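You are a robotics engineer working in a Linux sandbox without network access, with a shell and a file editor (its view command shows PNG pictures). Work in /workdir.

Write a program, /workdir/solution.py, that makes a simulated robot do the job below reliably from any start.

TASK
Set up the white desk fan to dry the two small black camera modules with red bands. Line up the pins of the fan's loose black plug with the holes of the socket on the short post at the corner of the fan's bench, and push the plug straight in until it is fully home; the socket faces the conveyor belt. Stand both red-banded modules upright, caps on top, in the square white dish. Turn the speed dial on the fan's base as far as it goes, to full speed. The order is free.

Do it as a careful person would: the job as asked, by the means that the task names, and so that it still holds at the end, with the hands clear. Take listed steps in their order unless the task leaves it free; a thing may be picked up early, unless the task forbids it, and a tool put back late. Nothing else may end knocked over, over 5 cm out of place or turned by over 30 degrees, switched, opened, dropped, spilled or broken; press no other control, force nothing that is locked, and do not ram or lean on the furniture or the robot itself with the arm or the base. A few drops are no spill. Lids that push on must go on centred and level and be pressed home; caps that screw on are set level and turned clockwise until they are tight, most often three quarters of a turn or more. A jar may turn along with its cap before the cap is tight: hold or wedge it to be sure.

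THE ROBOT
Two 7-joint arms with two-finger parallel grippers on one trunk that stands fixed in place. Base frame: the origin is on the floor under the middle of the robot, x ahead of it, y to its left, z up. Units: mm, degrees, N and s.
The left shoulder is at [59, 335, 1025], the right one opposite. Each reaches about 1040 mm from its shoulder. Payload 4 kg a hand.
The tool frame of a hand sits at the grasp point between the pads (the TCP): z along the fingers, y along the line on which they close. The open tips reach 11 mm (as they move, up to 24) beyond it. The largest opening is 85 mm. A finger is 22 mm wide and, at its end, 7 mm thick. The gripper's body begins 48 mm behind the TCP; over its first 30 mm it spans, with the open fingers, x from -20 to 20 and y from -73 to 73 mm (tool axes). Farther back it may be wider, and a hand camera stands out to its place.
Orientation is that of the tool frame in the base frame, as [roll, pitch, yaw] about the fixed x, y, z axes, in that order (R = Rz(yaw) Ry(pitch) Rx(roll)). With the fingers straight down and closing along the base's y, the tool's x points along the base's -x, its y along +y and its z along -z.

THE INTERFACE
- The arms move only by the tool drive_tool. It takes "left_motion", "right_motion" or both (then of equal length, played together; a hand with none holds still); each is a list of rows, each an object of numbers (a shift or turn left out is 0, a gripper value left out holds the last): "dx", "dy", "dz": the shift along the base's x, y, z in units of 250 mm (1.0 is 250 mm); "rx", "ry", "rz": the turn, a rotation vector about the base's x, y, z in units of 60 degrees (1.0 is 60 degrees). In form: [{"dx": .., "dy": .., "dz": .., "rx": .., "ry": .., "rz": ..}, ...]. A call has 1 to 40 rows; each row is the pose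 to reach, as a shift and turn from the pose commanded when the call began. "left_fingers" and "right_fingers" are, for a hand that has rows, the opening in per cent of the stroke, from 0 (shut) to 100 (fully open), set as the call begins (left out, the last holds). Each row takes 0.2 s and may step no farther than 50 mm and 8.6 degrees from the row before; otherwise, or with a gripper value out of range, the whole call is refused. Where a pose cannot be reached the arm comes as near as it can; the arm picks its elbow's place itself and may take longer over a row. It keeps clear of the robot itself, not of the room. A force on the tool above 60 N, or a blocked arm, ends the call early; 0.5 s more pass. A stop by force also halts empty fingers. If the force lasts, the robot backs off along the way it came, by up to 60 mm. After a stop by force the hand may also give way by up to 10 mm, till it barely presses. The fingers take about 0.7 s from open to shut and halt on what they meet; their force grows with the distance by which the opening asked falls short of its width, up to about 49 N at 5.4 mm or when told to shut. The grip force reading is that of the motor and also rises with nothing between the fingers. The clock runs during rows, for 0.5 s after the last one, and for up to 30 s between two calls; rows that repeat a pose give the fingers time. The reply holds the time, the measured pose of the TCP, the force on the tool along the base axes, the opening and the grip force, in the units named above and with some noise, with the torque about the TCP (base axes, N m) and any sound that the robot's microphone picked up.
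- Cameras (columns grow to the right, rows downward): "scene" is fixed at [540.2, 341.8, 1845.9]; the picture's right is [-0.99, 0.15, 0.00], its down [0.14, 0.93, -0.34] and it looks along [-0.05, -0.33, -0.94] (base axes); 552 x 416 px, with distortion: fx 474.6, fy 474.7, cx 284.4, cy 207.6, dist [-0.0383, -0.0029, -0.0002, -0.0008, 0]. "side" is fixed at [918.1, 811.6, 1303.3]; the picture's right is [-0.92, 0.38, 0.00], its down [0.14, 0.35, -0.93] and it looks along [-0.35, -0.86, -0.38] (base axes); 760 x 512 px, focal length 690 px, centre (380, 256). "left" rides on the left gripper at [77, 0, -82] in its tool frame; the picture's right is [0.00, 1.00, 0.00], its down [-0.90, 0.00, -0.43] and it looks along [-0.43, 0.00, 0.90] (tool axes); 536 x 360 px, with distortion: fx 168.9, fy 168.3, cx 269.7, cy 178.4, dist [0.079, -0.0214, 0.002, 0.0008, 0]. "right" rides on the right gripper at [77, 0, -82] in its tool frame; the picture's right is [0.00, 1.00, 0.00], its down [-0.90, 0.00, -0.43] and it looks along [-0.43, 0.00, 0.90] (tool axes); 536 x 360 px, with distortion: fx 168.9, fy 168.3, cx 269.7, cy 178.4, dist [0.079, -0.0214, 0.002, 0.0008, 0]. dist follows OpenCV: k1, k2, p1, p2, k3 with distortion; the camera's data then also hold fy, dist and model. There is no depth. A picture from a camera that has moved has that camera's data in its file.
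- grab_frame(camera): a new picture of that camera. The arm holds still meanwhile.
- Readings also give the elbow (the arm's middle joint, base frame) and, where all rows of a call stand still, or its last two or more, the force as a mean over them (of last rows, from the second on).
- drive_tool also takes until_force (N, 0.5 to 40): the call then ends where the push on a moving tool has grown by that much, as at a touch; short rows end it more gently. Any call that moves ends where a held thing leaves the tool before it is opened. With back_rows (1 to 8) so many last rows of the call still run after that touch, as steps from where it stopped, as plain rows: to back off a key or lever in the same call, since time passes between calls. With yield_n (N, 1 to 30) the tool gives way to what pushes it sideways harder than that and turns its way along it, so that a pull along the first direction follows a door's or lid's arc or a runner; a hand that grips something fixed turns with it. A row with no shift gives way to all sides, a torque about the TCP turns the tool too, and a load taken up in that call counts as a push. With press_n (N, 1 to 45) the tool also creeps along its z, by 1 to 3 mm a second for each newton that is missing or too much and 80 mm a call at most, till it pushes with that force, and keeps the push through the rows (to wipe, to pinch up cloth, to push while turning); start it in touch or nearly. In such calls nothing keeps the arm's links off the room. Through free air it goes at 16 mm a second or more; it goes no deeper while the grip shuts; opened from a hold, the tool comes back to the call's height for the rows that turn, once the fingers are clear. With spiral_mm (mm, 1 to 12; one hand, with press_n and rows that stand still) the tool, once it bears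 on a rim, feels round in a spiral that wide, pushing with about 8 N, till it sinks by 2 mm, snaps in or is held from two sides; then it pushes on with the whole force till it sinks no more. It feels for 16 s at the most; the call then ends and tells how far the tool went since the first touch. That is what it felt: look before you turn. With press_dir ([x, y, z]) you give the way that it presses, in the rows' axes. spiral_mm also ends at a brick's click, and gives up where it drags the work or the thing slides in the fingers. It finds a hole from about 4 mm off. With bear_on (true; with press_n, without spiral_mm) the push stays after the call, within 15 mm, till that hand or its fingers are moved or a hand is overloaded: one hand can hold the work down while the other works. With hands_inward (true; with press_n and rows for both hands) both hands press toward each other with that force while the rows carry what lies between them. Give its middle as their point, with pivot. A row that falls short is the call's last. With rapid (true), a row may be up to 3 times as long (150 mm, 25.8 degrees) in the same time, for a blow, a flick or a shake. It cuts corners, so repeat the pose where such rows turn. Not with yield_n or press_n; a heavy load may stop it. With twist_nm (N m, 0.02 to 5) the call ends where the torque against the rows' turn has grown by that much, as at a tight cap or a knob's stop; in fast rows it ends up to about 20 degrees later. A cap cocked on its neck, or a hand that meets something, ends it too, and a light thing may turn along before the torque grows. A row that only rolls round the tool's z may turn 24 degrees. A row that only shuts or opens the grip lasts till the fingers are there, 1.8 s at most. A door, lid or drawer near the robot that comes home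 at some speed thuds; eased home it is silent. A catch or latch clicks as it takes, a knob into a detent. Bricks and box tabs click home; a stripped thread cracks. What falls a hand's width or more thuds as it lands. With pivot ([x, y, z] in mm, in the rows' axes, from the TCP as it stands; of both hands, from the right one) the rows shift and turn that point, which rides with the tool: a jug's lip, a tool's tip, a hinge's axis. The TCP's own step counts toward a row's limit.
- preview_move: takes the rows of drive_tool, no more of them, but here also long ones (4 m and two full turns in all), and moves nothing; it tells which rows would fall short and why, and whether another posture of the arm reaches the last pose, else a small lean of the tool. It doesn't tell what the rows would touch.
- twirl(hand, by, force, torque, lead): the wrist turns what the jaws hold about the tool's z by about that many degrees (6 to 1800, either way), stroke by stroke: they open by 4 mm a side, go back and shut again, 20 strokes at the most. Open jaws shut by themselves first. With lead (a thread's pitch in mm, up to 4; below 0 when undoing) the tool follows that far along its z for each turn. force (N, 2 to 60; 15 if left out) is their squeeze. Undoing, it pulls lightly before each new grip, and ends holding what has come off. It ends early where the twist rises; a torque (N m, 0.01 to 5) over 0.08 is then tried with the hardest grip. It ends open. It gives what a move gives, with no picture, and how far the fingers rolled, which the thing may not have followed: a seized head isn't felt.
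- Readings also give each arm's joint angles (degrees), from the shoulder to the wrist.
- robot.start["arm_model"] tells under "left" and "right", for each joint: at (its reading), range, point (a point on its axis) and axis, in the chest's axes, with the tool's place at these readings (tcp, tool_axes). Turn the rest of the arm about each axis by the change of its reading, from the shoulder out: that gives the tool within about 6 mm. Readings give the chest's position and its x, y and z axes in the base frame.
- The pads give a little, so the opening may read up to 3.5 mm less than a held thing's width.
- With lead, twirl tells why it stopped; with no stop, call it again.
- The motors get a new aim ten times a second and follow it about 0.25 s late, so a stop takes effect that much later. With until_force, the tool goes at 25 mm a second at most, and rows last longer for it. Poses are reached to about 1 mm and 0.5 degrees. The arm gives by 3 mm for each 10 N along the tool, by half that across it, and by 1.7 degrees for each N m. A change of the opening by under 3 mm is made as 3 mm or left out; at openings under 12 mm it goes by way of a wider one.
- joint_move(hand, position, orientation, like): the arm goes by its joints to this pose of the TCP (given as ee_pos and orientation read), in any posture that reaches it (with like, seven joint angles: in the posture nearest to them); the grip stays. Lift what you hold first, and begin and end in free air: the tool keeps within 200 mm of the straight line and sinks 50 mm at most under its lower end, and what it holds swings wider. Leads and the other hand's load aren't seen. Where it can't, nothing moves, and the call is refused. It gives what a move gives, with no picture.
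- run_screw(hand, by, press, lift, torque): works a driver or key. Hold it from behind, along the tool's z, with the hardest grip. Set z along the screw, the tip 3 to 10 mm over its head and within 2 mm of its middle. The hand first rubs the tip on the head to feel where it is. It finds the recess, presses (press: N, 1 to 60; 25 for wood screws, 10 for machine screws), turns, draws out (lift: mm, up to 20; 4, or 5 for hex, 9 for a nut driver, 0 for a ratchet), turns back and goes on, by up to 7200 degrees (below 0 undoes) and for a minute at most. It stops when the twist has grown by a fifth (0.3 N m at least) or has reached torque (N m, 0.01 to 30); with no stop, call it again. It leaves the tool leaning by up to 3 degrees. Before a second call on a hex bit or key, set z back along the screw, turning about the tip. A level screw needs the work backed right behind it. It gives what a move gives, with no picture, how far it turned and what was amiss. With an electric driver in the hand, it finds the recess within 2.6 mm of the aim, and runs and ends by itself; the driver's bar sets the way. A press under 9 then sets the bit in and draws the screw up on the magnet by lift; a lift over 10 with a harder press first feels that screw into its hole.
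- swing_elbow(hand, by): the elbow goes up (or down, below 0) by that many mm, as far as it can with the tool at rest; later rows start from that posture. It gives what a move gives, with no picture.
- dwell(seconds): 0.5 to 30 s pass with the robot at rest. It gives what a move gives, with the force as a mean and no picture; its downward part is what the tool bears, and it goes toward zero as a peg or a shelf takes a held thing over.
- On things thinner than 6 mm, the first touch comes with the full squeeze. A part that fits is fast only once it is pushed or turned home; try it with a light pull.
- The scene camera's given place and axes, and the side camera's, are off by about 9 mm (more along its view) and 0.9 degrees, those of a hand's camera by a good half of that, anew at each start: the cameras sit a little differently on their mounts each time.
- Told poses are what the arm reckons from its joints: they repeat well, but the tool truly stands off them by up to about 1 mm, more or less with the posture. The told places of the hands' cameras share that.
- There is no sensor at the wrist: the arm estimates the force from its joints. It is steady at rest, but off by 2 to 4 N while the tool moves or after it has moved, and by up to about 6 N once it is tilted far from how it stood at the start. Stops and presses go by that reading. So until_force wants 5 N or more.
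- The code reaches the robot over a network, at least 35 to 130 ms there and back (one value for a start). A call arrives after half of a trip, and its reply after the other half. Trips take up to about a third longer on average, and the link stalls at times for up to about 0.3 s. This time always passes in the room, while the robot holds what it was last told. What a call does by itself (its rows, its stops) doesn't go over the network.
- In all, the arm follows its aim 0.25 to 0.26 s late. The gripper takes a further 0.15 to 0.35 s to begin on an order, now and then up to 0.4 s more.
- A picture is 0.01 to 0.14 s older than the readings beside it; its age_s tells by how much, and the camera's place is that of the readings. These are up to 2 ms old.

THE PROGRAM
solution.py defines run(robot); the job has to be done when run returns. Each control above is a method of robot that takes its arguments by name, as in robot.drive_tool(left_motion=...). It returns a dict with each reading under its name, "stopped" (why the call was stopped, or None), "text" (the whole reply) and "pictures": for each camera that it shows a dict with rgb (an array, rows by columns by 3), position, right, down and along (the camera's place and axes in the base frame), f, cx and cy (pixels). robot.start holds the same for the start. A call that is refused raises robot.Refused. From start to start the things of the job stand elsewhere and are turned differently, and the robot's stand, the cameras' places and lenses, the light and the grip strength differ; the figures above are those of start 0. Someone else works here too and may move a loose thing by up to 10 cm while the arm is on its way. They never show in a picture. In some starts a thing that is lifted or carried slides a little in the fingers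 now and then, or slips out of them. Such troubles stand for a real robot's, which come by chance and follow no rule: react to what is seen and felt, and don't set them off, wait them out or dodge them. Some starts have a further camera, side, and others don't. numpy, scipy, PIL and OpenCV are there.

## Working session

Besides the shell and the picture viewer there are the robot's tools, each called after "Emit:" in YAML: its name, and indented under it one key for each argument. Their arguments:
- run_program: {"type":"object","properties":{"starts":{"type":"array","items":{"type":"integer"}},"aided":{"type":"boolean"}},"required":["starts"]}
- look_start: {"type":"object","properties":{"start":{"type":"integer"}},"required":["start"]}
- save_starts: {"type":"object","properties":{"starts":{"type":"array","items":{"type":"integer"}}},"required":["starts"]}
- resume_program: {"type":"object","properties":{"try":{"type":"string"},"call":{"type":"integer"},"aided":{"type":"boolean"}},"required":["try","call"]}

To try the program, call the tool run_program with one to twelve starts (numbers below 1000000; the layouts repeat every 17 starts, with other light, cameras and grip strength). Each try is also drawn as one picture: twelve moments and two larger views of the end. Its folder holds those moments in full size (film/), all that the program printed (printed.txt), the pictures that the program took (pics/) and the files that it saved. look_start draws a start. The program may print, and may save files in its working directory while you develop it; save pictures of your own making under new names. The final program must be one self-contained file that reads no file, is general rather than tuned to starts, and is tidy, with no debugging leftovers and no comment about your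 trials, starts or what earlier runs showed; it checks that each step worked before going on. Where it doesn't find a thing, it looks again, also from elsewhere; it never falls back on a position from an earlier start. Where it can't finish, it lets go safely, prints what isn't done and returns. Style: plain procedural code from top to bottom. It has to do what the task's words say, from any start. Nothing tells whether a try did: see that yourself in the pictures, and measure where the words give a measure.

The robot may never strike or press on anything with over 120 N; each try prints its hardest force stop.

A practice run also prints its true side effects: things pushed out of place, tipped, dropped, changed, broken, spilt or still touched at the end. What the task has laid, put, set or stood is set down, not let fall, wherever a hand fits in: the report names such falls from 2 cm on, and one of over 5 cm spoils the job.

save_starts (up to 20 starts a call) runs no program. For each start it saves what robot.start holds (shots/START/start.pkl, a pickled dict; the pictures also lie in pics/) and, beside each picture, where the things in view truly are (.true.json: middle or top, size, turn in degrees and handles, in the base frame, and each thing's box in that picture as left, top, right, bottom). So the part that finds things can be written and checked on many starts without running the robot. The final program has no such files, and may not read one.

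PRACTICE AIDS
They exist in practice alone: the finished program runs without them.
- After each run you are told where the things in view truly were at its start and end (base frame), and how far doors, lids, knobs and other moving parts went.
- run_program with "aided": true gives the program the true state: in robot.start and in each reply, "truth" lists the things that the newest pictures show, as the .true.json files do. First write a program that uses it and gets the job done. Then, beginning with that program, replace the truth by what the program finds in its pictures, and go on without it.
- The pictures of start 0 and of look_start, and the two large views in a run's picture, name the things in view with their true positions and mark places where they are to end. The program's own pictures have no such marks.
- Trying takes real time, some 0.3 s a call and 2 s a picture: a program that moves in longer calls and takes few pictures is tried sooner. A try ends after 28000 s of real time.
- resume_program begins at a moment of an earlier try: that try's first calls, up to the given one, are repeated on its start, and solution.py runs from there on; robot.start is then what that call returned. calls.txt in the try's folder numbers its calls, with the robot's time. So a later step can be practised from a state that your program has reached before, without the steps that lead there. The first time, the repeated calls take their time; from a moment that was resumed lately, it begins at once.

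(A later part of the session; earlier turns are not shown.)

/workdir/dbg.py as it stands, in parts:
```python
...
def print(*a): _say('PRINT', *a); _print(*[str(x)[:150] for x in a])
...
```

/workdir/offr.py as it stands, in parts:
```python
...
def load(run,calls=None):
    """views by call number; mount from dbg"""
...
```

```bash
cd /workdir && cat src/g_look.py src/h_hand.py
```

```text
# ---------------------------------------------------------------- looking for things

def locate_fan():
    views = []
    for wish in SIDE_VIEWS:
        views += survey([wish])
        place = find_fan(views[-2:]) if views else None
        if place is not None:
            world["fan"] = place
            world.pop("dial", None)
            return views
    raise Trouble("the fan was not found")


def locate_socket(views):
    for wish in [None] + sum(SURVEYS, []):
        views = survey([wish]) if wish else views
        if calibrate(views[-1:]):
            return
    raise Trouble("the socket was not found")


def measure_socket():
    """Look at the holes from several sides, till enough views agree on them and on the camera's mount."""
    views = []
    for side, *wish in [(15, 50, 240), (30, 35, 160, 35), (0, 30, 150), (-15, 45, 160, -40), (5, 62, 130), (37, 50, 140, -30),
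                        (-8, 40, 200, 20), (22, 58, 170), (10, 35, 135, -20)]:
        holes, axes = world["socket"]
        views += look_round(holes, [(azimuth_of(-axes[:, 2]) + side, *wish)])
        if calibrate(views) >= 6:
            return
    raise Trouble("the socket's holes could not be measured")


def locate_dial():
    """Measure the fan's base and its knob; gives the angle by which the dial has been turned up."""
    for side, back in ((0, 0), (20, 30), (-20, 60)):
        ahead = bearing(world["fan"]) + side
        views = look_round(on_bench(world.get("dial", world["fan"]), KNOB_TOP),
                           [(ahead - 55, 32, 220 + back), (ahead - 28, 32, 230 + back)])
        fan = fit_fan(views, world["fan"])
        if fan is None:
            locate_fan()
            continue
        world["fan"] = fan
        knob = find_knob(views)
        if knob is not None:
            world["dial"], world["fan_azimuth"] = knob[:2], azimuth_of(knob[:2] - fan)
            return wrap(world["fan_azimuth"] - knob[2] - DIAL_TRAVEL / 2, 180) + DIAL_TRAVEL / 2
    raise Trouble("the fan's dial was not found")


def look_into_dish():
    ahead = bearing(world["dish"])
    views = look_round(on_bench(world["dish"], 15), [(ahead - 55, 42, 230), (ahead - 30, 56, 210), (ahead - 5, 68, 210)])
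    dish = fit_dish(views, world["dish"])
    if dish is None:
        raise Trouble("the dish is not where it was")
    world["dish"] = dish
    return views


def look_over_bench(wishes):
    """Survey the bench; note the fan, the dish, and the points at which anything else may be standing or lying."""
    views = survey(wishes)
    fan = find_fan(views)
    if fan is not None and np.linalg.norm(fan - world["fan"]) > 15:
        world["fan"] = fan
        world.pop("dial", None)
        locate_dial()
    dish = find_dish(views)
    if dish is not None:
        world["dish"] = dish
    points = np.stack([plan_points(height) for height in (5, 17, 29, 41)])
    world["clutter"] = points[(hull(views, "thing", points) > 0.5) & (dish_reach(points) > DISH_OUTER + 8)]
    world["free"] = ring_mean(bare_bench(views), 0, 45) > 0.97
    return views, dish is not None


def modules_near(place):
    ahead = bearing(place)
    views = look_round(on_bench(place, 12), [(ahead - 55, 52, 210), (ahead + 5, 62, 200)])
    nearby = [other for other in module_places(views) if np.linalg.norm(other - place[:2]) < 60] if views else []
    return fit_modules(views, nearby + [place])


def modules_in_dish():
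    views = look_into_dish()
    return fit_modules(views, dark_places_in_dish(views))


def locate_modules():
    """The modules in the dish and on the bench; fewer than two only if the others are nowhere to be seen."""
    modules = None
    for wishes in SURVEYS:
        views, dish_found = look_over_bench(wishes)
        if not dish_found:
            continue
        modules = modules_in_dish() if modules is None else modules
        places = module_places(views) if len(modules) < 2 else []
        for place in sorted(places, key=lambda place: fit_module(views, place) is None):
            if len(modules) < 2 and is_new(place, modules):
                modules += [module for module in modules_near(place) if is_new(module[0], modules)]
        if len(modules) >= 2:
            break
    if modules is None:
        raise Trouble("the dish was not found")
    return modules


def look_at_plug(place):
    """Two views show how the plug lies; one from its side then fixes its tilt."""
    target, ahead = on_bench(place, 28), bearing(place)
    views = look_round(target, [(ahead - 60, 58, 185), (ahead + 25, 80, 175)])
    plug = fit_plug(views, place)
    if plug is None:
        return None
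    side = ahead - 15 + wrap(azimuth_of(plug[1][:, 0]) - ahead + 15, 180)
    views += look_round(plug[0], [(side, 47, 200), (side + 50 * np.sign(ahead - 15 - side), 52, 195)])
    return fit_plug(views, plug[0], plug)


def locate_plug():
    for wishes in SURVEYS:
        views, _ = look_over_bench(wishes)
        for place in plug_places(views)[:3]:
            plug = look_at_plug(place)
            if plug is not None:
                return plug
    raise Trouble("the plug was not found")
# ---------------------------------------------------------------- picking up and setting down

def hover(pose):
    return shifted(backed(pose, 45), 32 * UP)


def held_at(grip, thing):
    """The tool's pose for a grip that is given in the thing's own frame."""
    return thing[0] + thing[1] @ grip[0], thing[1] @ grip[1]


def clutter_gap(pose, opening, thing, radius):
    """How far the hand stays from the cord and whatever else lies about, counted up to 12."""
    points = world["clutter"]
    ranges = np.linalg.norm(points - thing[0], axis=1)
    hand = hand_points(opening) @ pose[1].T + pose[0]
    return min(12.0, cKDTree(points[(ranges > radius) & (ranges < 200)]).query(hand[hand[:, 2] < world["bench"] + 55])[0].min())


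def still_there(parts, thing):
    layers = ["blot" if in_dish(thing[0]) else "thing"]
    cuts = cutouts_round([take_view()], thing[0], [40, 40, 20], layers, "seen" if in_dish(thing[0]) else "seen_dark")
    shape = placed([(points, values[:1]) for points, values in parts], thing)
    state['dbg']=misfit(shape, cuts)
    return bool(cuts) and misfit(shape, cuts)[0] < 0.3


def gripping(width):
    return abs(opening_now() - width) < 4 and state["reading"]["left_gripper_force"] > 2


def pick_up(name, thing, route, grasp, closings=1):
    """A thing that may turn between the fingers takes several closings, each narrower than the last."""
    parts, (_, squeeze, opening) = parts_of(name), GRIPS[name]
    if not go(route):
        raise Trouble(f"the arm found no way to the {name}")
    if not still_there(parts, thing):
        raise Trouble(f"the {name} has moved")
    if not drive([grasp], opening, step=8, rest=2, until_force=10):
        span = np.ptp(np.vstack([points for points, _ in placed(parts, thing)]) @ grasp[1][:, 1])
        for width in span - 3.5 * np.arange(closings):
            set_fingers(width - squeeze)
            if gripping(width):
                state["held"] = {"name": name, "width": opening_now(), "opening": opening, "trail": [grasp]}
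                return
    state["failed"].append(grasp)
    raise Trouble(f"the fingers did not get hold of the {name}")


def still_held():
    if state["held"] and not gripping(state["held"]["width"]):
        state["held"] = None
    return state["held"] is not None


def carry(poses, **options):
    name = state["held"]["name"]
    for pose in poses:
        stop = drive([pose], **options)
        if not still_held():
            raise Trouble(f"the {name} slipped out of the fingers")
        if stop or np.linalg.norm(tool_pose()[0] - pose[0]) > 8:
            raise Trouble(f"the hand was stopped while carrying the {name}")
        if np.linalg.norm(force_now()[:2]) > 8.5:
            raise Trouble(f"something holds the {name} back")
        state["held"]["trail"].append(pose)


def lower_to(pose, beyond=7.0):
    """Go down until what is held touches; gives how far above the pose that was."""
    if tool_pose()[0][2] > pose[0][2] + 22:
        drive([shifted(pose, 16 * UP)], step=10, until_force=9)
    for force in (5, 9):
        drive([shifted(pose, -beyond * UP)], step=3, until_force=force)
        height = tool_pose()[0][2] - pose[0][2]
        if height < 2.5:
            break
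    return height


def let_go():
    set_fingers(state["held"]["opening"] if state["held"] else opening_now() + 10)
    state["held"] = None


def back_off():
    """Take the empty hand up or back, whichever way is freer, and open it."""
    solids, here = obstacles(-50), tool_pose()
    if hand_gap(here, STROKE, travel_obstacles()) < 5:
        goals = [shifted(here, 65 * UP), shifted(backed(here, 45), 50 * UP), shifted(backed(here, 90), 30 * UP)]
        goals.sort(key=lambda goal: -min(6, way_gap([here, goal], round(opening_now()), solids)))
        drive([goals[0]], step=15)
    set_fingers(STROKE)


def put_back():
    """After a mishap: set what is still held down where it came from, and get the hand clear."""
    if still_held():
        trail = state["held"]["trail"]
        for pose in trail[:0:-1]:
            if still_held():
                drive([pose], step=15)
        if still_held():
            lower_to(trail[0], 12)
    if opening_now() < STROKE - 10:
        let_go()
    back_off()


def swing(start, goal, yaw):
    """Poses from one to the other that turn by the yaw about the vertical on the way."""
    count = int(abs(yaw) / 60) + 1
    rest = turn_between(start[1], turn(-yaw * UP) @ goal[1])
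    return [(start[0] + (goal[0] - start[0]) * part, turn(yaw * part * UP) @ turn(rest * part) @ start[1])
            for part in np.arange(1, count + 1) / count]


def free_places(wanted, allowed=True):
    """Bare places on the bench near a wanted one."""
    return peaks(world["free"] * allowed * (200 - plan_distance(wanted)), 0, 60)[:3]


def relay_grip(parts, before, after, axes, width):
    """The deepest grip across a thing's middle that keeps the fingers off the bench, both before and after."""
    local = before.T @ axes
    tip = sum(lie[2] * (3.5 + max(lowest(placed(parts, (np.zeros(3), lie))), -13.5) + 11 * abs(lie[2] @ local[:, 0]))
              for lie in ([before] if before[2] @ after[2] > 0.5 else [before, after]))
    return tip - local[:, 2] * tip_reach(width), local


def plan_relay(name, thing, turns, places, solids):
    """Each turn gives the fingers' azimuth, how far the thing is tipped over that way, its yaw, and a shift of the grip."""
    parts, (width, _, opening) = parts_of(name), GRIPS[name]
    for azimuth, tumble, yaw, shift in turns:
        after = turn(yaw * UP) @ turn(tumble * heading(azimuth + 90)) @ thing[1]
        pitches = (45, 57, 33, 22) if tumble else (85, 70, 55, 42, 30)
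        grips = [relay_grip(parts, thing[1], after, tool_axes(azimuth, pitch, roll), width)
                 for pitch in pitches for roll in (0, 180)]
        grips = [shifted(grip, shift @ thing[1]) for grip in grips]
        grips = [grip for grip in grips if hand_gap(held_at(grip, thing), opening, solids) >= 2.5]
        for place, grip in itertools.product(places, grips):
            end = resting(parts, place, after)
            lifted, above = (on_bench(0.85 * thing[0] + 0.15 * end[0], 68), thing[1]), (on_bench(place, 68), after)
            if in_dish(thing[0]):
                lifted = on_bench(thing[0], 68), thing[1]
            way = [held_at(grip, pose) for pose in [thing, lifted] + swing(lifted, above, yaw) + [end]]
            route = route_for([hover(way[0])] + way + [hover(way[-1])], opening, solids, 2.5)
            if route is not None:
                return route, way, end
    return None


def relay(name, thing, plan):
    """Pick a thing up and set it down again so that it is easier to get at; gives its new place."""
    route, way, end = plan
    pick_up(name, thing, route, way[0], 4)
    carry(way[1:-1], step=15)
    if lower_to(way[-1]) > 12 and still_held():
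        raise Trouble(f"the {name} did not get down to the bench")
    let_go()
    drive([hover(way[-1])], step=12)
    back_off()
    return end[0]


def plan_nudge(name, thing, shift, solids):
    """The fingertips come down behind the thing if there is room, or else on its top."""
    body = module_solids([thing]) if name == "module" else [block(*thing, PLUG_HALF - 1)]
    for behind, pitch, side in itertools.product((30, 24, 18, 12, 6, 0, -5), range(80, 35, -6), (0, -15, 15, -30, 40)):
        axes = tool_axes(bearing(thing[0]) + side, pitch)
        touch = thing[0] - behind * unit(shift) - axes @ [-11, 0, tip_reach(0)], axes
        while (overlap := -hand_gap(touch, 0, body)) > 1.5:
            touch = shifted(touch, (overlap - 1.2) * UP)
        end = shifted(touch, shift + max(behind - 15, 5) * unit(shift))
        way = [hover(touch), touch, end, hover(end)]
        route = route_for(way, 0, solids, 1.5)
        if route is not None:
            return route, way
    raise Trouble(f"the hand cannot get at the {name}")


def nudge(name, thing, goal, solids):
    """Slide a thing toward the goal with the shut fingertips, where they cannot get round it; gives its new place."""
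    shift = on_bench(goal) - on_bench(thing[0])
    shift = unit(shift) * np.clip(np.linalg.norm(shift), 12, 45)
    route, way = plan_nudge(name, thing, shift, solids)
    if not go(route):
        raise Trouble(f"the arm found no way to the {name}")
    set_fingers(0)
    drive([way[1]], step=5, rest=1, until_force=8)
    drive([shifted(tool_pose(), way[2][0] - way[1][0])], step=4, until_force=12)
    drive([hover(tool_pose())], step=10)
    back_off()
    return thing[0] + shift
```

```bash
cd /workdir && cat src/i_modules.py src/j_plug.py src/k_dial.py src/z_run.py
```

```text
# ---------------------------------------------------------------- standing the modules in the dish

def is_upright(thing):
    return thing[1][2, 2] > 0.75


def is_placed(module):
    return is_upright(module) and in_dish(module[0])


def module_grasp(foot, azimuth, pitch, height):
    """The fingers' lower edges pass the module's axis at a height over its foot; the flatter they lie, the farther they pass it."""
    axes = tool_axes(azimuth, pitch)
    return foot + height * UP - axes @ [-11, 0, tip_reach(2 * MODULE_RADIUS) - max(60 - pitch, 0) / 5.5], axes


def wall_gaps(spots, points):
    """For each spot in the dish, how far points about it stay from the walls."""
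    everywhere = spots[:, None] + points
    inside, above = DISH_INNER - dish_reach(everywhere), everywhere[..., 2] - world["bench"] - DISH_HEIGHT
    return np.where(above > 0, np.hypot(np.maximum(inside, 0), above), inside).min(1)


def arm_gets_there(places, axes):
    """For each place of the TCP, whether it is within reach with the wrist and forearm well clear of the fan."""
    wrists = places - WRIST_TO_TCP * axes[:, 2]
    ranges = np.linalg.norm(state["shoulder"] - wrists, axis=1, keepdims=True)
    balls = np.stack([wrists + axes[:, 2] * step for step in (0, 60, 120)]
                     + [wrists + (state["shoulder"] - wrists) / ranges * step for step in (50, 100, 150)], 1)
    return (ranges[:, 0] < WRIST_REACH) & (np.min([distance_to(solid, balls).min(1) for solid in fan_solids()], axis=0) > 62)


def dish_placings(standing):
    """Ways to put a module into the dish, beside those standing there or leaving room for the second one."""
    ticks = np.arange(-40, 41, 4.0)
    grid = on_bench(world["dish"], DISH_FLOOR) + np.array([(x, y, 0) for x in ticks for y in ticks]) @ turn(world["dish"][2] * UP).T
    for (height, drop, margin), pitch, side in itertools.product(PLACINGS, range(65, 24, -5), (0, -8, 8, -16, 16, -23, -30)):
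        azimuth = bearing(world["dish"]) + side
        offset, axes = module_grasp(drop * UP, azimuth, pitch, height)
        spots = grid[arm_gets_there(grid + offset, axes)]
        hand = hand_points(35) @ axes.T + offset
        hand = np.vstack([hand[hand[:, 2] < DISH_HEIGHT + 20], circle(MODULE_RADIUS, drop)])
        walls = wall_gaps(spots, hand)
        spots, walls = spots[walls >= margin], walls[walls >= margin]
        if len(spots) > 60:
            spots, walls = spots[::3], walls[::3]
        if not len(spots):
            continue
        hand = hand[hand[:, 2] < MODULE_HEIGHT + 20]
        if standing:
            scores = np.minimum(walls, np.min([distance_to(solid, spots[:, None] + hand).min(1)
                                               for solid in module_solids(standing)], axis=0))
        else:
            first = module_solids([(MODULE_HEIGHT / 2 * UP, np.eye(3))])[0]
            room = distance_to(first, (spots[:, None] - spots)[:, :, None] + hand).min(2)
            scores = np.minimum(walls, np.minimum(room, walls[:, None]).max(0))
        if scores.max() >= margin:
            yield (spots[scores.argmax()] + offset, axes), azimuth, pitch, height, drop


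def plan_move_to_dish(module, others):
    standing = [other for other in others if in_dish(other[0])]
    solids = obstacles(-2) + dish_solids() + module_solids(others)
    for goal, azimuth, pitch, height, drop in itertools.islice(dish_placings(standing), 40):
        above = shifted(goal, (DISH_HEIGHT + 8 - drop) * UP)
        if route_for([above, goal], 35, solids, 3) is None:
            continue
        grasps = [module_grasp(on_bench(module[0]), azimuth + side, pitch, height) for side in (0, -20, 20, -40, 40, -65, 65, -90)]
        for grasp in sorted(grasps, key=lambda grasp: -clutter_gap(grasp, 42, module, 24)):
            lifted = shifted(grasp, (above[0][2] - grasp[0][2]) * UP)
            if way_gap([hover(grasp), grasp, lifted], 42, solids) >= 5:
                route = route_for([hover(grasp), grasp, lifted, above, goal], 35, solids, 3)
                if route is not None:
                    return route, grasp, [lifted, above], goal, drop
    return None


def move_to_dish(module, others):
    plan = plan_move_to_dish(module, others)
    if plan is None:
        return False
    route, grasp, way, goal, drop = plan
    pick_up("module", module, route, grasp)
    carry(way, step=18)
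    dish = fit_dish([take_view()], world["dish"])
    if dish is None or np.linalg.norm(dish[:2] - world["dish"][:2]) > 7 or abs(wrap(dish[2] - world["dish"][2], 90)) > 6:
        raise Trouble("the dish has moved")
    if lower_to(goal, 0 if drop else 7) > 9 and still_held():
        raise Trouble("the module did not get down to the dish's floor")
    state["held"] = None
    set_fingers(34)
    drive([way[-1]], step=12)
    back_off()
    return True


def module_turns(module, ahead):
    """Ways to bring a module nearer to standing on open bench, and then any way at all to lift it from a tight spot."""
    sides, footward = ahead + np.array([0, -40, 40, -90, 90]), azimuth_of(-module[1][:, 2])
    if is_upright(module):
        turns = [(azimuth, 0, wrap(ahead - azimuth)) for azimuth in sides]
    elif module[1][2, 2] < -0.75:
        turns = [(azimuth, 90, wrap(side - azimuth)) for side in sides[::-1] for azimuth in sides]
    else:
        turns = [(footward, 90, wrap(side - footward - 180)) for side in sides]
        turns += [(footward + end, 0, wrap(side - footward)) for side in sides for end in (0, 180)]
    azimuths = sorted(footward + np.arange(0, 360, 15), key=lambda azimuth: abs(wrap(azimuth - footward, 90)))
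    return [(*way, np.zeros(3)) for way in turns] + [(azimuth, 0, 0, forward * heading(azimuth) + 4 * UP)
                                                     for forward in (0, -6, 6) for azimuth in azimuths]


def rearrange_module(module, others):
    """Bring a module nearer to being ready for the dish; gives its new place."""
    solids, open_place = obstacles(-1.5) + dish_solids() + module_solids(others), plug_home(260)[0]
    plan = plan_relay("module", module, module_turns(module, bearing(module[0])), free_places(open_place), solids)
    if plan is not None:
        return relay("module", module, plan)
    roomiest = on_bench(world["dish"]) + 15 * heading(bearing(world["dish"]))
    return nudge("module", module, roomiest if in_dish(module[0]) else open_place, solids)


def stand_modules():
    modules = locate_modules()
    for _ in range(9):
        waiting = [module for module in modules if not is_placed(module)]
        if not waiting:
            break
        module = min(waiting, key=lambda module: (not in_dish(module[0]), np.linalg.norm(module[0][:2] - world["dish"][:2])))
        others = [other for other in modules if other is not module]
        place = world["dish"] if is_upright(module) and move_to_dish(module, others) else rearrange_module(module, others)
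        found = modules_in_dish() if in_dish(place) else modules_near(place)
        found += [other for other in others if is_new(other[0], found) and not (in_dish(place) and in_dish(other[0]))]
        if len(found) != len(modules):
            raise Trouble("a module is not where it was put")
        modules = found
    if sum(map(is_placed, modules)) < 2:
        raise Trouble("fewer than two modules stand in the dish")
# ---------------------------------------------------------------- plugging in

def plug_grip(lean, roll):
    """Across the plug's width, from its back, leaning away from the cord; the fingers stay short of its face."""
    axes = turn([-lean, 0, 0]) @ np.array([[0, 1, 0], [1, 0, 0], [0, 0, -1.0]]) @ turn([0, 0, roll])
    tip = np.array([0, -3, 3.5 - PLUG_HALF[2] + 11 * abs(np.sin(np.radians(lean)))])
    return tip - axes[:, 2] * tip_reach(2 * PLUG_HALF[0]), axes


def plug_home(short=0.0):
    holes, axes = world["socket"]
    return holes + (PLUG_HALF[2] + short) * axes[:, 2], axes


def cord_outlet():
    """About where the cord leaves the fan's base: on the side toward the socket's front."""
    sides = [on_bench(world["fan"]) + BASE_RADIUS * heading(world["fan_azimuth"] + side) for side in (90, -90)]
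    return min(sides, key=lambda side: np.linalg.norm(side - world["socket"][0]))


def nose_azimuth(plug):
    """Where the end opposite the cord points when the plug lies with its pins down."""
    return azimuth_of(plug[1][:, 0]) + 90


def yaw_to_socket(plug):
    """The turn about the vertical that faces the plug toward the socket without putting a loop in its cord."""
    now, then = [azimuth_of(place - cord_outlet()) for place in (plug[0], world["socket"][0])]
    return wrap(azimuth_of(-world["socket"][1][:, 2]) - then) + wrap(then - now) - wrap(nose_azimuth(plug) - now)


def turning_spot(distance):
    """A place in front of the socket where the cord is slack."""
    return on_bench(plug_home(distance)[0] + 0.15 * (cord_outlet() - plug_home()[0]), 70)


def plan_plugging(plug):
    """The plug is turned round where its cord is slack, hanging under the hand, and then tipped toward the socket."""
    yaw, solids = yaw_to_socket(plug), obstacles(0) + dish_solids()
    spot = turning_spot(105)
    for lean, roll in itertools.product((22, 35, 48, 10), (180, 0) if yaw > 100 else (0, 180)):
        hanging = plug_home()[1] @ turn([lean - 90, 0, 0])
        poses = [plug, (on_bench(plug[0], 62), plug[1])] + [(spot, turn(-yaw * UP) @ hanging)] * int(abs(yaw) > 100)
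        poses += swing(poses[-1], (spot, hanging), yaw) + [plug_home(PIN_LENGTH + 25), plug_home(PIN_LENGTH + 6)]
        grip = plug_grip(lean, roll)
        way = [held_at(grip, pose) for pose in poses]
        if way_gap([hover(way[0]), way[0]], 49, solids) >= 6:
            route = route_for([hover(way[0])] + way, 36, solids, 8)
            if route is not None:
                return route, grip, way
    return None


def plug_turns(plug):
    """Ways to lay the plug on its pins with its cord about straight."""
    if abs(plug[1][2, 0]) > 0.7:
        # On its side, it is taken by its ends, above the cord's sleeve, and rolled over.
        return [(azimuth_of(side * plug[1][:, 2]), 70, yaw, 16 * UP) for side in (-1, 1) for yaw in (0, -60, 60)]
    noseward, tilt = nose_azimuth(plug), wrap(np.degrees(np.arctan2(*plug[1][2, 1:])) + 80) - 80
    yaws = yaw_to_socket(plug) - np.array([115, 140, 85, 165, 55, 190, 25])
    turns = [(noseward + 180, min(tumble, 20 - tilt), yaw) for tumble in (120, 80, 45) for yaw in yaws if tilt < -30]
    turns += [(noseward + end, 0, yaw) for yaw in yaws for end in (180, 0) if abs(yaw) > 15]
    return [(*way, np.zeros(3)) for way in turns]


def rearrange_plug(plug):
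    """Bring the plug nearer to being ready for the socket, keeping its cord slack; gives its new place."""
    solids, outlet = obstacles(-1.5) + dish_solids(), cord_outlet()
    open_place = outlet + CORD_SLACK * unit(outlet - on_bench(world["fan"]))
    places = free_places(open_place, plan_distance(outlet) < CORD_SLACK + 10) + [plug[0]]
    plan = plan_relay("plug", plug, plug_turns(plug), places, solids)
    return nudge("plug", plug, open_place, solids) if plan is None else relay("plug", plug, plan)


def short_of(goal):
    return (tool_pose()[0] - goal[0]) @ world["socket"][1][:, 2]


def push_on(goal, force):
    """Push along the socket's axis, harder and harder, till the plug snaps home or the force or the goal is passed."""
    outward = world["socket"][1][:, 2]
    for _ in range(25):
        spare = force - np.linalg.norm(force_now())
        if heard("snap") or spare < 0 or short_of(goal) < -3:
            break
        if drive([shifted(state["aim"], -np.clip(spare / 4, 1.2, 5) * outward)], step=2.5, rest=2, loaded=True):
            break
    world["home"] = heard("snap")


def ease_off():
    drive([shifted(tool_pose(), -world["socket"][1][:, 2])], step=5, rest=2, loaded=True)


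def held_sideways():
    """Whether the socket keeps the plug in the fingers from being moved along its face."""
    here = tool_pose()
    resisted = drive([shifted(here, 6 * world["socket"][1][:, 0])], step=1, rest=2, until_force=9) is not None
    drive([here], rest=2)
    return resisted


def push_in(goal):
    """Push the held plug in, feeling round for the holes if the pins bear on the face; tells whether they went in.

    That is judged under a push that is too light to make the plug slide in the fingers.
    """
    def pins_in():
        return world["home"] or short_of(goal) < PIN_LENGTH - 6

    outward = world["socket"][1][:, 2]
    world["home"] = False
    drive([shifted(goal, 4 * outward)], step=2, until_force=15)
    if short_of(goal) < PIN_LENGTH - 2.5:
        push_on(goal, FIRM_PUSH)
    if not pins_in():
        ease_off()
        drive([], rest=3, press_n=FIRM_PUSH, press_dir=(-outward).tolist(), spiral_mm=7)
        state["aim"] = tool_pose()
        push_on(goal, FIRM_PUSH)
    entered = pins_in()
    state["dbg0"]=short_of(goal)
    if entered:
        push_on(goal, HARDEST_PUSH)
    ease_off()
    state['dbg']=state["dbg0"],(tool_pose()[0] - goal[0]) @ world["socket"][1],world["home"]
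    return entered and (world["home"] or held_sideways())


def offer_plug():
    plug = locate_plug()
    for _ in range(4):
        plan = plan_plugging(plug)
        if plan is not None:
            break
        plug = look_at_plug(rearrange_plug(plug))
        if plug is None:
            raise Trouble("the plug is not where it was put")
    else:
        raise Trouble("the plug cannot be brought to the socket")
    route, grip, way = plan
    pick_up("plug", plug, route, way[0])
    carry(way[1:], step=15)
    if not push_in(held_at(grip, plug_home())):
        raise Trouble("the pins did not go into the holes")
    let_go()
    drive([backed(tool_pose(), 45)], step=10)
    back_off()


def plug_seen_in_socket():
    """Whether something black stands before the middle of the white plate."""
    holes, axes = world["socket"]
    view = look_at(holes, azimuth_of(-axes[:, 2]) + 15, 42, 165)
    if view is None:
        raise Trouble("the socket cannot be seen")
    body, plate = [sample(view, "grey", holes + points @ axes.T) for points in (circle(10, 14), circle(34, 0))]
    state['dbg']=np.median(body),np.percentile(plate, 65)
    return np.median(body) < 0.55 * np.percentile(plate, 65)


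def press_home():
    """Push on the plug's back with the shut fingertips, which also feel how far it stands out."""
    outward = world["socket"][1][:, 2]
    axes = tool_axes(azimuth_of(-outward), 22)
    goal = plug_home(PLUG_HALF[2])[0] - axes @ [11, 0, tip_reach(0)], axes
    way = [shifted(goal, 75 * outward + 30 * UP), shifted(goal, 25 * outward)]
    route = route_for(way + [goal], 0, obstacles(0), 5)
    if route is None or not go(route):
        raise Trouble("the arm found no way to the plug's back")
    set_fingers(0)
    drive([way[1]], step=12)
    drive([shifted(goal, -8 * outward)], step=2, until_force=8)
    if short_of(goal) > -4:
        push_on(goal, HARDEST_PUSH)
        ease_off()
        world["home"] |= abs(short_of(goal)) < 1.2
    state['dbg']=short_of(goal),world["home"]
    drive(way[::-1], step=10)
    set_fingers(STROKE)


def plug_in():
    if "home" in world and not plug_seen_in_socket():
        del world["home"]
        measure_socket()
    if "home" not in world:
        offer_plug()
        if not plug_seen_in_socket():
            raise Trouble("the plug is not in the socket")
    if not world["home"]:
        press_home()
    if not world["home"]:
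        raise Trouble("the plug is not fully home")
# ---------------------------------------------------------------- turning the dial

def dial_pinch(side):
    """The hand lies almost level under the fan's cage, at an angle round the knob from the fan's front."""
    axes = tool_axes(world["fan_azimuth"] + side + 180, 6)
    return on_bench(world["dial"], KNOB_TOP + 2.5) - 16 * axes[:, 2], axes


def plan_strokes():
    """The route to the dial, the way in, and the angles between which the hand can swing about the knob."""
    solids = obstacles(0) + dish_solids()
    sides = [side for side in range(0, 360, 2) if within_reach(dial_pinch(side)) and hand_gap(dial_pinch(side), 43, solids) >= 6]
    for first, last in sorted(itertools.product(sides, sides), key=lambda pair: -min(pair[0] - pair[1], 22)):
        if 6 <= first - last <= 26:
            way = [shifted(backed(dial_pinch(first), 125), 55 * UP), backed(dial_pinch(first), 55), dial_pinch(first)]
            route = route_for(way + [dial_pinch((first + last) / 2), dial_pinch(last)], 43, solids, 5.5)
            if route is not None:
                return route, way, first, last
    raise Trouble("the hand cannot get at the dial")


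def turn_dial_by(angle, squeeze):
    route, way, first, last = plan_strokes()
    if not go(route):
        raise Trouble("the arm found no way to the dial")
    drive([way[1]], 43, step=15)
    knob = fit_knob([take_view()], world["dial"])
    if knob is None or np.linalg.norm(knob[:2] - world["dial"]) > 5:
        raise Trouble("the fan has moved")
    if drive([way[2]], step=8, rest=2, until_force=10):
        raise Trouble("the hand met something on its way to the dial")
    strokes = int(np.ceil(angle / (first - last)))
    arc = [dial_pinch(side) for side in np.linspace(first, first - angle / strokes, 6)]
    for _ in range(strokes):
        set_fingers(2 * KNOB_RADIUS - squeeze)
        if abs(opening_now() - 2 * KNOB_RADIUS) > 4 or drive(arc[1:], rest=1, loaded=True):
            raise Trouble("the knob could not be turned")
        set_fingers(42)
        drive(arc[-2::-1], rest=1, loaded=True)
    drive(way[1::-1], step=20)
    set_fingers(STROKE)


def turn_dial():
    turned = locate_dial()
    for squeeze in (3, 4, 6):
        turn_dial_by(max(DIAL_TRAVEL - turned, 0) + 9, squeeze)
        turned = locate_dial()
        if turned > DIAL_TRAVEL - 7:
            return
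    raise Trouble("the dial stands short of its stop")
# ---------------------------------------------------------------- the job

def begin(robot):
    start = robot.start
    world.clear()
    world["bench"] = BENCH_HEIGHT
    state.update(robot=robot, reading=start, hands={}, refused=[], failed=[], held=None, mount=np.zeros(6),
                 chest=np.array(start["chest position"], float), chest_axes=np.array(start["chest axes"], float).T,
                 model={key: np.array(value, float) for key, value in start["arm_model"]["left"].items()})
    state["shoulder"] = arm_frames(joint_angles())[1][1]
    (position, axes), camera = tool_pose(), start["pictures"]["left"]
    state["camera"] = (camera["position"] - position) @ axes, camera["along"] @ axes
    drive([(state["chest"] + [260, -380, 175], tool_pose("right")[1])], hand="right", step=45)


def find_fan_and_socket():
    world.pop("socket", None)
    locate_socket(locate_fan())
    measure_socket()
    locate_dial()


def attempt(step, tries):
    """Do a step, starting it afresh after each mishap; tells whether it got done."""
    for _ in range(tries):
        try:
            step()
            return True
        except (Trouble, state["robot"].Refused) as trouble:
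            print(f"{step.__name__}: {trouble}")
            put_back()
    return False


def park():
    route = route_to(np.array(state["robot"].start["left_joint angles"], float))
    if route is None or not go(route):
        drive([shifted(tool_pose(), 60 * UP)], step=15, until_force=10)


def run(robot):
    begin(robot)
    jobs = {stand_modules: "the two modules standing in the dish", plug_in: "the plug fully home in the socket",
            turn_dial: "the dial at full speed"}
    done = dict.fromkeys(jobs, False)
    if attempt(find_fan_and_socket, 3):
        # A job that is done already is only looked at, so the last two make sure that nothing came undone.
        for job, tries in ((stand_modules, 7), (plug_in, 6), (turn_dial, 4), (stand_modules, 3), (plug_in, 3)):
            done[job] = attempt(job, tries)
    attempt(park, 1)
    undone = [text for job, text in jobs.items() if not done[job]]
    print("Not done: " + "; ".join(undone) if undone else "All done.")
```

```bash
cd /workdir && cat mr.sh pr.sh ed.py; ls runs | tail -12; for s in 16 12 11 13; do echo "== $s"; cat runs/035_start$s/printed.txt | head -20; done
```

```text
for d in runs/$1_*; do echo == $d; grep "PRINT\|fit_modules\|plan_\|nudge\| relay" $d/dbg.txt | grep -v "fit_modules \[\]" | sed 's/ \[(.*//; s/ yaw [-0-9]*//g; s/t=[0-9]* //; s/PRINT //; s/stand_modules: //' | cut -c1-150 | awk '/TEST DROP/{n++} n>=1' | sed -n 3,${2:-16}p; done
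for d in runs/$1_*; do echo == $d; grep "PRINT\|fit_plug\|plan_\|nudge\| relay\|STOP\|push_in\|held_side\|press_home\|still_there\|heard" $d/dbg.txt | sed 's/> ((.*/>/; s/t=[0-9]* //; s/PRINT //; s/plug_in: //; s/stopped in row.*asked;//' | cut -c1-150 | head -${2:-30}; done
def sub(f,a,b):
    s=open('src/'+f).read();assert s.count(a)==1,(f,a,s.count(a));open('src/'+f,'w').write(s.replace(a,b))
def fn(f,name,new):
    import re
    s=open('src/'+f).read();m=re.search(r'^def '+name+r'\(.*?(?=^def |\Z)',s,re.S|re.M);assert m,name
    s=s[:m.start()]+(new.strip('\n')+'\n\n\n' if new.strip() else '')+s[m.end():];open('src/'+f,'w').write(s.rstrip('\n')+'\n')
033_start3
034_start20
034_start26
034_start34
034_start49
035_start1
035_start10
035_start11
035_start12
035_start13
035_start16
035_start6
== 16
TEST DROP module 12 25 [730.  83. 849.]
stand_modules: the module slipped out of the fingers
stand_modules: the module slipped out of the fingers
stand_modules: the module slipped out of the fingers
TEST DROP plug 37 58 [476.  78. 848.]
plug_in: the pins did not go into the holes
All done.
== 12
TEST DROP module 17 26 [789.  38. 844.]
stand_modules: the module slipped out of the fingers
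stand_modules: the module slipped out of the fingers
TEST DROP plug 26 31 [484. 142. 844.]
plug_in: the plug slipped out of the fingers
All done.
== 11
TEST DROP module 9 13 [706. 126. 844.]
stand_modules: the module slipped out of the fingers
stand_modules: the module slipped out of the fingers
TEST DROP plug 26 48 [475.  77. 848.]
plug_in: the plug slipped out of the fingers
All done.
== 13
TEST DROP module 22 29 [880.  24. 846.]
stand_modules: the module slipped out of the fingers
TEST DROP plug 18 29 [493. 109. 850.]
plug_in: the plug slipped out of the fingers
All done.
```

```bash
cd /workdir && cat dbg.py x_drop.py x_par.py; awk 'length>120 {print FILENAME": "FNR": "length}' src/*.py
```

```text
import pickle, time, traceback
np.set_printoptions(precision=1, suppress=True, linewidth=200)
_LOG, _TXT = [], []
def _say(*a):
    _TXT.append(f"{len(_LOG)} t={state['reading']['time']:.0f} " + " ".join(str(x) for x in a))
class _Proxy:
    def __init__(s, r): s.r = r; s.start = r.start; s.Refused = r.Refused
    def __getattr__(s, n):
        def f(**k):
            try: out = getattr(s.r, n)(**k)
            except s.Refused as e:
                _LOG.append((n, k, str(e))); _say('REFUSED', n, e); raise
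            _LOG.append((n, k, out))
            L = [l for l in out['text'].splitlines() if 'heard' in l or 'short' in l or 'first touch' in l]
            if n != 'grab_frame' and (out['stopped'] or L): _say(n, 'STOP' if out['stopped'] else '', (out['stopped'] or '')[:85], L or '', np.array(out['left_ee_pos']), np.array(out['left_wrist_force']), out['left_width'])
            return out
        return f
def _fmt(x):
    if isinstance(x, tuple) and len(x) == 2 and getattr(x[1], 'shape', 0) == (3, 3):
        return f"<{x[0]} yaw {azimuth_of(x[1][:,1])-90:.0f} z {x[1][:,2].round(2).tolist()}>"
    if isinstance(x, list): return '[' + ', '.join(map(_fmt, x)) + ']' if len(x) < 6 and not (x and isinstance(x[0], dict)) else f'list{len(x)}'
    return str(x)[:100]
def _trace(name, show=True):
    g = globals()[name]
    def f(*a, **k):
        state.pop('dbg', None)
        out = g(*a, **k)
        d = state.pop('dbg', None)
        with np.printoptions(precision=2): d = '' if d is None else str(d).replace('array', '').replace(', dtype=float32', '').replace('np.float64', '').replace('np.float32', '')
        _say(name, _fmt(out) if show else out is not None, d)
        return out
    f.__name__ = name; globals()[name] = f
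for _n in _TRACED if '_TRACED' in globals() else 'fit_fan fit_knob fit_dish calibrate module_places fit_modules plug_places fit_plug still_there lower_to locate_dial yaw_to_socket relay nudge held_sideways push_in plug_seen_in_socket press_home stand_modules plug_in turn_dial'.split():
    if _n in globals(): _trace(_n)
for _n in 'plan_move_to_dish plan_plugging plan_relay'.split(): _trace(_n, False)
def _lean(o):
    if isinstance(o, str): return o
    return dict(o, pictures={c: {k: v for k, v in p.items() if k != 'rgb'} for c, p in o.get('pictures', {}).items()})
_print = print
def print(*a): _say('PRINT', *a); _print(*[str(x)[:150] for x in a])
_run = run
def run(robot):
    try: _run(_Proxy(robot))
    finally:
        _say('end', {k: _fmt(v) for k, v in world.items() if k not in ('clutter', 'free')}, state['mount'], 'cpu', time.process_time())
        open('dbg.txt', 'w').write('\n'.join(_TXT) + '\n')
        if '_REPLAY' not in globals(): pickle.dump((_lean(robot.start), [(n, k, _lean(o)) for n, k, o in _LOG]), open('log.pkl', 'wb'))


_carry = carry
_drops = {"module": DROPS[0], "plug": DROPS[1]}
def carry(poses, **options):
    name = state["held"]["name"]
    if "rng" not in state:
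        state["rng"] = np.random.default_rng(int(state["robot"].start["pictures"]["left"]["rgb"].sum()) + SEED)
    rng = state["rng"]
    if _drops[name] <= 0:
        return _carry(poses, **options)
    _drops[name] -= 1
    fine = [p for a, b in zip([tool_pose()] + poses, poses) for p in between(a, b, 15, 6)]
    k = int(len(fine) * rng.uniform(*PART[name]))
    drive(fine[:max(k, 1)], **options)
    at = tool_pose()[0]
    drive(fine[k:k + 3] or [fine[-1]], GRIPS[name][0] + 8, rest=3, **options)
    set_fingers(GRIPS[name][0]-GRIPS[name][1])
    print("TEST DROP", name, k, len(fine), at.round())
    if not still_held():
        raise Trouble(f"the {name} slipped out of the fingers")
    return _carry(fine[k + 3:], **options)


DROPS=(1,1)
SEED=5
PART={"module":(0.3,0.85),"plug":(0.15,0.95)}
src/a_head.py: 55: 123
src/b_arm.py: 297: 121
src/b_arm.py: 304: 124
src/c_vision.py: 74: 126
src/c_vision.py: 87: 122
src/c_vision.py: 108: 127
src/e_find.py: 18: 124
src/e_find.py: 39: 121
src/e_find.py: 54: 121
src/e_find.py: 100: 124
src/e_find.py: 117: 122
src/f_small.py: 32: 128
src/f_small.py: 57: 122
src/f_small.py: 141: 122
src/f_small.py: 176: 123
src/g_look.py: 26: 126
src/g_look.py: 55: 121
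src/h_hand.py: 17: 128
src/h_hand.py: 132: 124
src/i_modules.py: 12: 132
src/i_modules.py: 30: 125
src/i_modules.py: 36: 132
src/i_modules.py: 37: 125
src/i_modules.py: 68: 131
src/i_modules.py: 86: 121
src/i_modules.py: 128: 125
src/i_modules.py: 130: 122
src/k_dial.py: 12: 129
```

```bash
cd /workdir && for s in 16 12 11; do echo "== $s"; grep -v "fit_dish\|fit_fan\|fit_knob\|calibrate\|fit_plug\|plug_places" runs/035_start$s/dbg.txt | sed 's/ \[(.*//; s/ yaw [-0-9]*//g' | cut -c1-170 | awk '/TEST DROP module/{n++} /^[0-9]* t=[0-9]* stand_modules True|stand_modules None/{m++} n>=1 && m<1' | head -30; done
```

```text
== 16
69 t=151 PRINT TEST DROP module 12 25 [730.  83. 849.]
69 t=151 PRINT stand_modules: the module slipped out of the fingers
86 t=181 fit_modules [] 
86 t=181 module_places [[761. 129.], [623. 342.], [545. 192.], [ 686. -393.]] 
93 t=198 module_places [[764. 129.], [1199.  -72.], [1184.  -57.]] 
93 t=198 fit_modules [<[761.9 129.  773.2] z [1.0, -0.03, 0.0]>]
104 t=232 module_places [[542. 192.], [767. 126.], [749. 135.]] 
104 t=232 fit_modules [<[544.3 191.8 771.2] z [0.0, 0.0, 1.0]>]
104 t=232 plan_relay True 
108 t=244 still_there True [0.15]
112 t=251 drive_tool STOP stopped in row 4 (left hand): the held thing left the tool; the commanded pose is now  [713.5 153.8 843.1] [ 2.8  1.  -0.3] 21.3
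112 t=252 PRINT stand_modules: the module slipped out of the fingers
132 t=285 fit_modules []
132 t=285 module_places [[698. 135.], [623. 339.], [545. 192.], [ 686. -393.]] 
139 t=304 module_places [[701. 138.], [1151.  -42.]] 
139 t=304 fit_modules [<[700.2 138.5 773.2] z [0.99, -0.15, 0.0]>]
151 t=340 module_places [[701. 138.], [545. 192.]] 
151 t=340 fit_modules [<[544.3 192.  771.2] z [0.0, 0.0, 1.0]>]
151 t=340 plan_relay True 
156 t=361 still_there True [0.13]
161 t=371 drive_tool STOP stopped in row 7 (left hand): the held thing left the tool; the commanded pose is now  [629.1 186.6 844.1] [ 2.5 -0.1  0.7] 21.6
161 t=373 PRINT stand_modules: the module slipped out of the fingers
180 t=407 fit_modules []
180 t=407 module_places [[623. 342.], [680. 243.], [545. 192.], [ 683. -390.]] 
188 t=427 module_places [[680. 243.], [1130.  -21.]] 
188 t=427 fit_modules [<[680.3 241.8 771.2] z [0.0, 0.0, 1.0]>]
197 t=453 module_places [[545. 192.], [677. 243.]] 
197 t=453 fit_modules [<[544.2 191.8 771.2] z [0.0, 0.0, 1.0]>]
197 t=453 plan_move_to_dish True 
202 t=476 still_there True [0.05]
== 12
68 t=137 PRINT TEST DROP module 17 26 [789.  38. 844.]
68 t=137 PRINT stand_modules: the module slipped out of the fingers
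86 t=168 fit_modules []
86 t=168 module_places [[620. 339.], [545. 192.], [800.  30.], [1058. -117.], [ 677. -378.]] 
94 t=192 module_places [[545. 192.], [788.  33.], [806.  24.], [ 851. -108.], [797.   6.]] 
94 t=192 fit_modules [<[544.4 191.3 771.4] z [0.0, 0.0, 1.0]>]
102 t=213 module_places [[803.  21.], [1043. -129.], [ 944. -258.], [824.  21.]] 
102 t=213 fit_modules [<[806.   20.9 771.4] z [0.0, 0.0, 1.0]>]
102 t=213 plan_move_to_dish False 
102 t=213 plan_relay True 
105 t=250 still_there True [0.1]
111 t=264 drive_tool STOP stopped in row 8 (left hand): the force on the tool changed by as much as was asked;   [555.5 240.3 791. ] [ 0.9 -1.7  0.8] 25.1
111 t=266 lower_to 0.7114830407520003 
114 t=273 relay [563.  237.  771.4] 
122 t=295 module_places [[638. 345.], [545. 192.], [563. 237.], [1199.  -81.], [1175.  -54.]] 
122 t=295 fit_modules [<[544.6 191.1 771.4] z [0.0, 0.0, 1.0]>, <[562.4 237.8 771.4] z [0.0, 0.0, 1.0]>]
122 t=295 plan_move_to_dish True 
126 t=308 still_there True [0.05]
133 t=324 drive_tool STOP stopped in row 8 (left hand): the force on the tool changed by as much as was asked;   [895.4 -39.2 796.8] [-0.2 -1.7 -0.2] 25.7
133 t=326 lower_to 1.2801618275070723 
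143 t=344 fit_modules [<[900.3 -44.5 774.4] z [0.0, 0.0, 1.0]>]
143 t=344 plan_move_to_dish True 
146 t=353 still_there True [0.11]
150 t=360 drive_tool STOP stopped in row 16 (left hand): the held thing left the tool; the commanded pose is no  [775.1  62.4 843.1] [-0.5 -0.8 -1.6] 21.9
150 t=364 PRINT stand_modules: the module slipped out of the fingers
167 t=395 fit_modules [<[900.3 -44.1 774.4] z [0.0, 0.0, 1.0]>]
167 t=395 module_places [[623. 339.], [746.  96.], [1052. -114.], [ 671. -372.]] 
173 t=413 module_places [[749.  93.], [1172.  -45.], [ 938. -249.]] 
173 t=413 fit_modules [<[748.1  92.3 771.4] z [0.0, 0.0, 1.0]>]
173 t=413 plan_move_to_dish True 
== 11
70 t=151 PRINT TEST DROP module 9 13 [706. 126. 844.]
70 t=151 PRINT stand_modules: the module slipped out of the fingers
88 t=182 fit_modules [] 
88 t=182 module_places [[623. 339.], [686. 138.], [542. 192.], [ 932. -243.], [ 695. -399.]] 
96 t=203 module_places [[686. 138.], [1136.  -33.], [707. 132.], [1031. -123.]] 
96 t=203 fit_modules [<[690.8 138.  771.2] z [0.0, 0.0, -1.0]>]
106 t=232 module_places [[545. 192.], [683. 141.], [701. 132.], [1100.   -3.], [1109.  -21.]] 
106 t=232 fit_modules [<[544.1 190.7 771.2] z [0.0, 0.0, 1.0]>]
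106 t=232 plan_relay True 
109 t=239 still_there True [0.25]
113 t=247 drive_tool STOP stopped in row 8 (left hand): the held thing left the tool; the commanded pose is now  [640.2 177.3 849.4] [-0.2  1.4 -3.4] 21.7
113 t=249 PRINT stand_modules: the module slipped out of the fingers
131 t=278 fit_modules []
131 t=278 module_places [[623. 339.], [611. 138.], [542. 192.], [ 932. -240.], [ 689. -393.]] 
139 t=302 module_places [[614. 138.], [1091.   12.], [548. 186.]] 
139 t=302 fit_modules [<[612.9 136.7 771.2] z [0.0, 0.0, 1.0]>]
149 t=332 module_places [[545. 192.], [611. 138.], [1103.   -9.], [1088.    9.], [1115.  -27.]] 
149 t=332 fit_modules [<[544.  190.6 771.2] z [0.0, 0.0, 1.0]>]
149 t=332 plan_move_to_dish True 
152 t=342 still_there True [0.04]
159 t=354 drive_tool STOP stopped in row 8 (left hand): the force on the tool changed by as much as was asked;   [763.3 114.8 796.8] [ 0.2  3.1 -2.2] 25.5
159 t=357 lower_to 1.1024113728078646 
170 t=376 fit_modules [<[763.9 113.7 774.2] z [0.0, 0.0, 1.0]>]
170 t=376 plan_move_to_dish True 
173 t=383 still_there True [0.06]
180 t=397 drive_tool STOP stopped in row 8 (left hand): the force on the tool changed by as much as was asked;   [803.6 107.9 796.5] [-0.4  2.4 -2.3] 25.5
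180 t=400 lower_to 0.8024113728079101 
191 t=420 fit_modules [<[763.8 113.8 774.2] z [0.0, 0.0, 1.0]>, <[803.9 108.  774.2] z [0.0, 0.0, 1.0]>]
```

```bash
cd /workdir && for d in runs/*; do n=$(grep -c "slipped" $d/printed.txt 2>/dev/null); t=$(grep -c "TEST DROP" $d/printed.txt 2>/dev/null); if [ "$t" = "0" ] && [ "$n" != "0" ]; then echo -n "$(basename $d):$n "; fi; done; echo; ls -d runs/*_start11 runs/*_start12 runs/*_start16; python - <<'E'
import pickle,numpy as np
for r,a,b in (('035_start16',107,113),('035_start16',155,162),('035_start11',108,114),('035_start12',145,151),('035_start12',104,113)):
    s,L=pickle.load(open(f'runs/{r}/log.pkl','rb'))
    print(r)
    for i in range(a,b):
        n,k,o=L[i]
        print(' ',i+1,n,len(k.get('left_motion',[])),k.get('left_fingers') and round(k['left_fingers']*.85,1),o['left_ee_pos'],o['left_orientation'],o['left_width'],o['left_gripper_force'],(o['stopped'] or '')[:50])
E
```

```text
015_start13:1 015_start5:1 019_start12:1 019_start38:2 023_start26:2 023_start28:1 023_start31:1 027_start40:1 033_start3:2 
runs/014_start12
runs/014_start16
runs/015_start12
runs/016_start12
runs/017_start12
runs/019_start11
runs/019_start12
runs/029_start12
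runs/035_start11
runs/035_start12
runs/035_start16
035_start16Traceback (most recent call last):
  File "<stdin>", line 7, in <module>
KeyError: 'left_ee_pos'
```

```bash
cd /workdir && python - <<'E'
import pickle,numpy as np
for r,a,b in (('035_start16',107,113),('035_start16',155,162),('035_start11',108,114),('035_start12',145,151),('035_start12',104,113)):
    s,L=pickle.load(open(f'runs/{r}/log.pkl','rb'))
    print(r)
    for i in range(a,b):
        n,k,o=L[i]
        if 'left_ee_pos' not in o: continue
        print(' ',i+1,n,len(k.get('left_motion',[])),k.get('left_fingers') and round(k['left_fingers']*.85,1),o['left_ee_pos'],o['left_orientation'],o['left_width'],o['left_gripper_force'],(o['stopped'] or '')[:50])
E
```

```text
035_start16
  109 drive_tool 12 42.0 [759.2, 128.7, 788.6] [-180.0, -5.1, -2.0] 42.4 0.0 
  110 drive_tool 5 21.6 [759.2, 128.7, 788.9] [-180.0, -5.1, -2.0] 25.7 18.4 
  111 drive_tool 5 None [732.1, 144.3, 843.7] [-179.8, -4.8, -1.5] 25.7 18.8 
  112 drive_tool 10 None [713.5, 153.8, 843.1] [179.8, -5.1, 18.0] 21.3 0.1 stopped in row 4 (left hand): the held thing left 
  113 drive_tool 5 31.3 [713.4, 154.0, 843.2] [179.8, -5.1, 18.1] 31.3 0.1 
035_start16
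  157 drive_tool 12 42.0 [697.3, 138.9, 789.0] [-179.9, -5.2, -8.8] 42.4 0.0 
  158 drive_tool 5 21.6 [697.4, 138.9, 789.0] [179.6, -5.0, -8.8] 25.1 19.2 
  159 drive_tool 4 None [680.9, 151.6, 843.2] [-179.7, -4.8, -8.3] 25.1 18.6 
  160 drive_tool 10 None [648.7, 172.8, 843.0] [-179.9, -5.1, 48.3] 25.1 18.8 
  161 drive_tool 10 None [629.1, 186.6, 844.1] [179.9, -5.2, 82.9] 21.6 0.0 stopped in row 7 (left hand): the held thing left 
  162 drive_tool 5 31.6 [628.8, 186.9, 844.0] [-180.0, -5.2, 83.0] 31.6 0.0 
035_start11
  110 drive_tool 11 42.0 [676.1, 142.8, 788.1] [-179.6, -45.1, -17.6] 42.2 0.1 
  111 drive_tool 5 21.6 [676.0, 142.7, 787.9] [-179.6, -45.1, -17.6] 25.1 16.4 
  112 drive_tool 5 None [658.9, 155.4, 846.0] [179.9, -45.0, -17.2] 25.1 15.6 
  113 drive_tool 11 None [640.2, 177.3, 849.4] [175.4, -15.2, 13.5] 21.7 0.0 stopped in row 8 (left hand): the held thing left 
  114 drive_tool 5 31.7 [640.8, 177.1, 849.4] [175.5, -15.2, 13.5] 31.5 0.0 
035_start12
  147 drive_tool 12 42.0 [563.2, 239.7, 793.1] [179.9, -30.1, -96.8] 42.4 0.1 
  148 drive_tool 5 21.6 [562.8, 240.5, 793.1] [179.9, -30.1, -96.8] 25.9 27.9 
  149 drive_tool 3 None [563.1, 239.6, 844.0] [-179.7, -29.8, -97.0] 25.9 28.8 
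  150 drive_tool 22 None [775.1, 62.4, 843.1] [179.8, -29.9, -51.0] 21.9 0.2 stopped in row 16 (left hand): the held thing left
  151 drive_tool 5 31.9 [775.0, 62.3, 842.9] [179.8, -29.9, -51.0] 32.1 0.0 
035_start12
  106 drive_tool 12 42.0 [799.3, 24.1, 790.8] [179.9, -20.0, -22.8] 41.6 0.3 
  107 drive_tool 5 21.4 [799.4, 24.1, 791.0] [179.9, -20.0, -22.8] 25.1 27.0 
  108 drive_tool 5 None [761.0, 56.4, 846.7] [179.9, -19.9, -22.8] 25.1 27.2 
  109 drive_tool 19 None [556.0, 240.2, 847.9] [179.9, -20.0, -22.8] 25.1 27.1 
  110 drive_tool 5 None [555.2, 240.5, 806.1] [179.9, -20.0, -22.8] 25.1 26.8 
  111 drive_tool 8 None [555.5, 240.3, 791.0] [179.9, -20.0, -22.8] 25.1 27.2 stopped in row 8 (left hand): the force on the too
  112 drive_tool 5 42.0 [555.5, 240.3, 791.0] [179.9, -20.0, -22.8] 42.4 0.1 
  113 drive_tool 7 None [540.4, 246.1, 864.8] [-179.6, -19.8, -23.0] 42.4 0.0 
```

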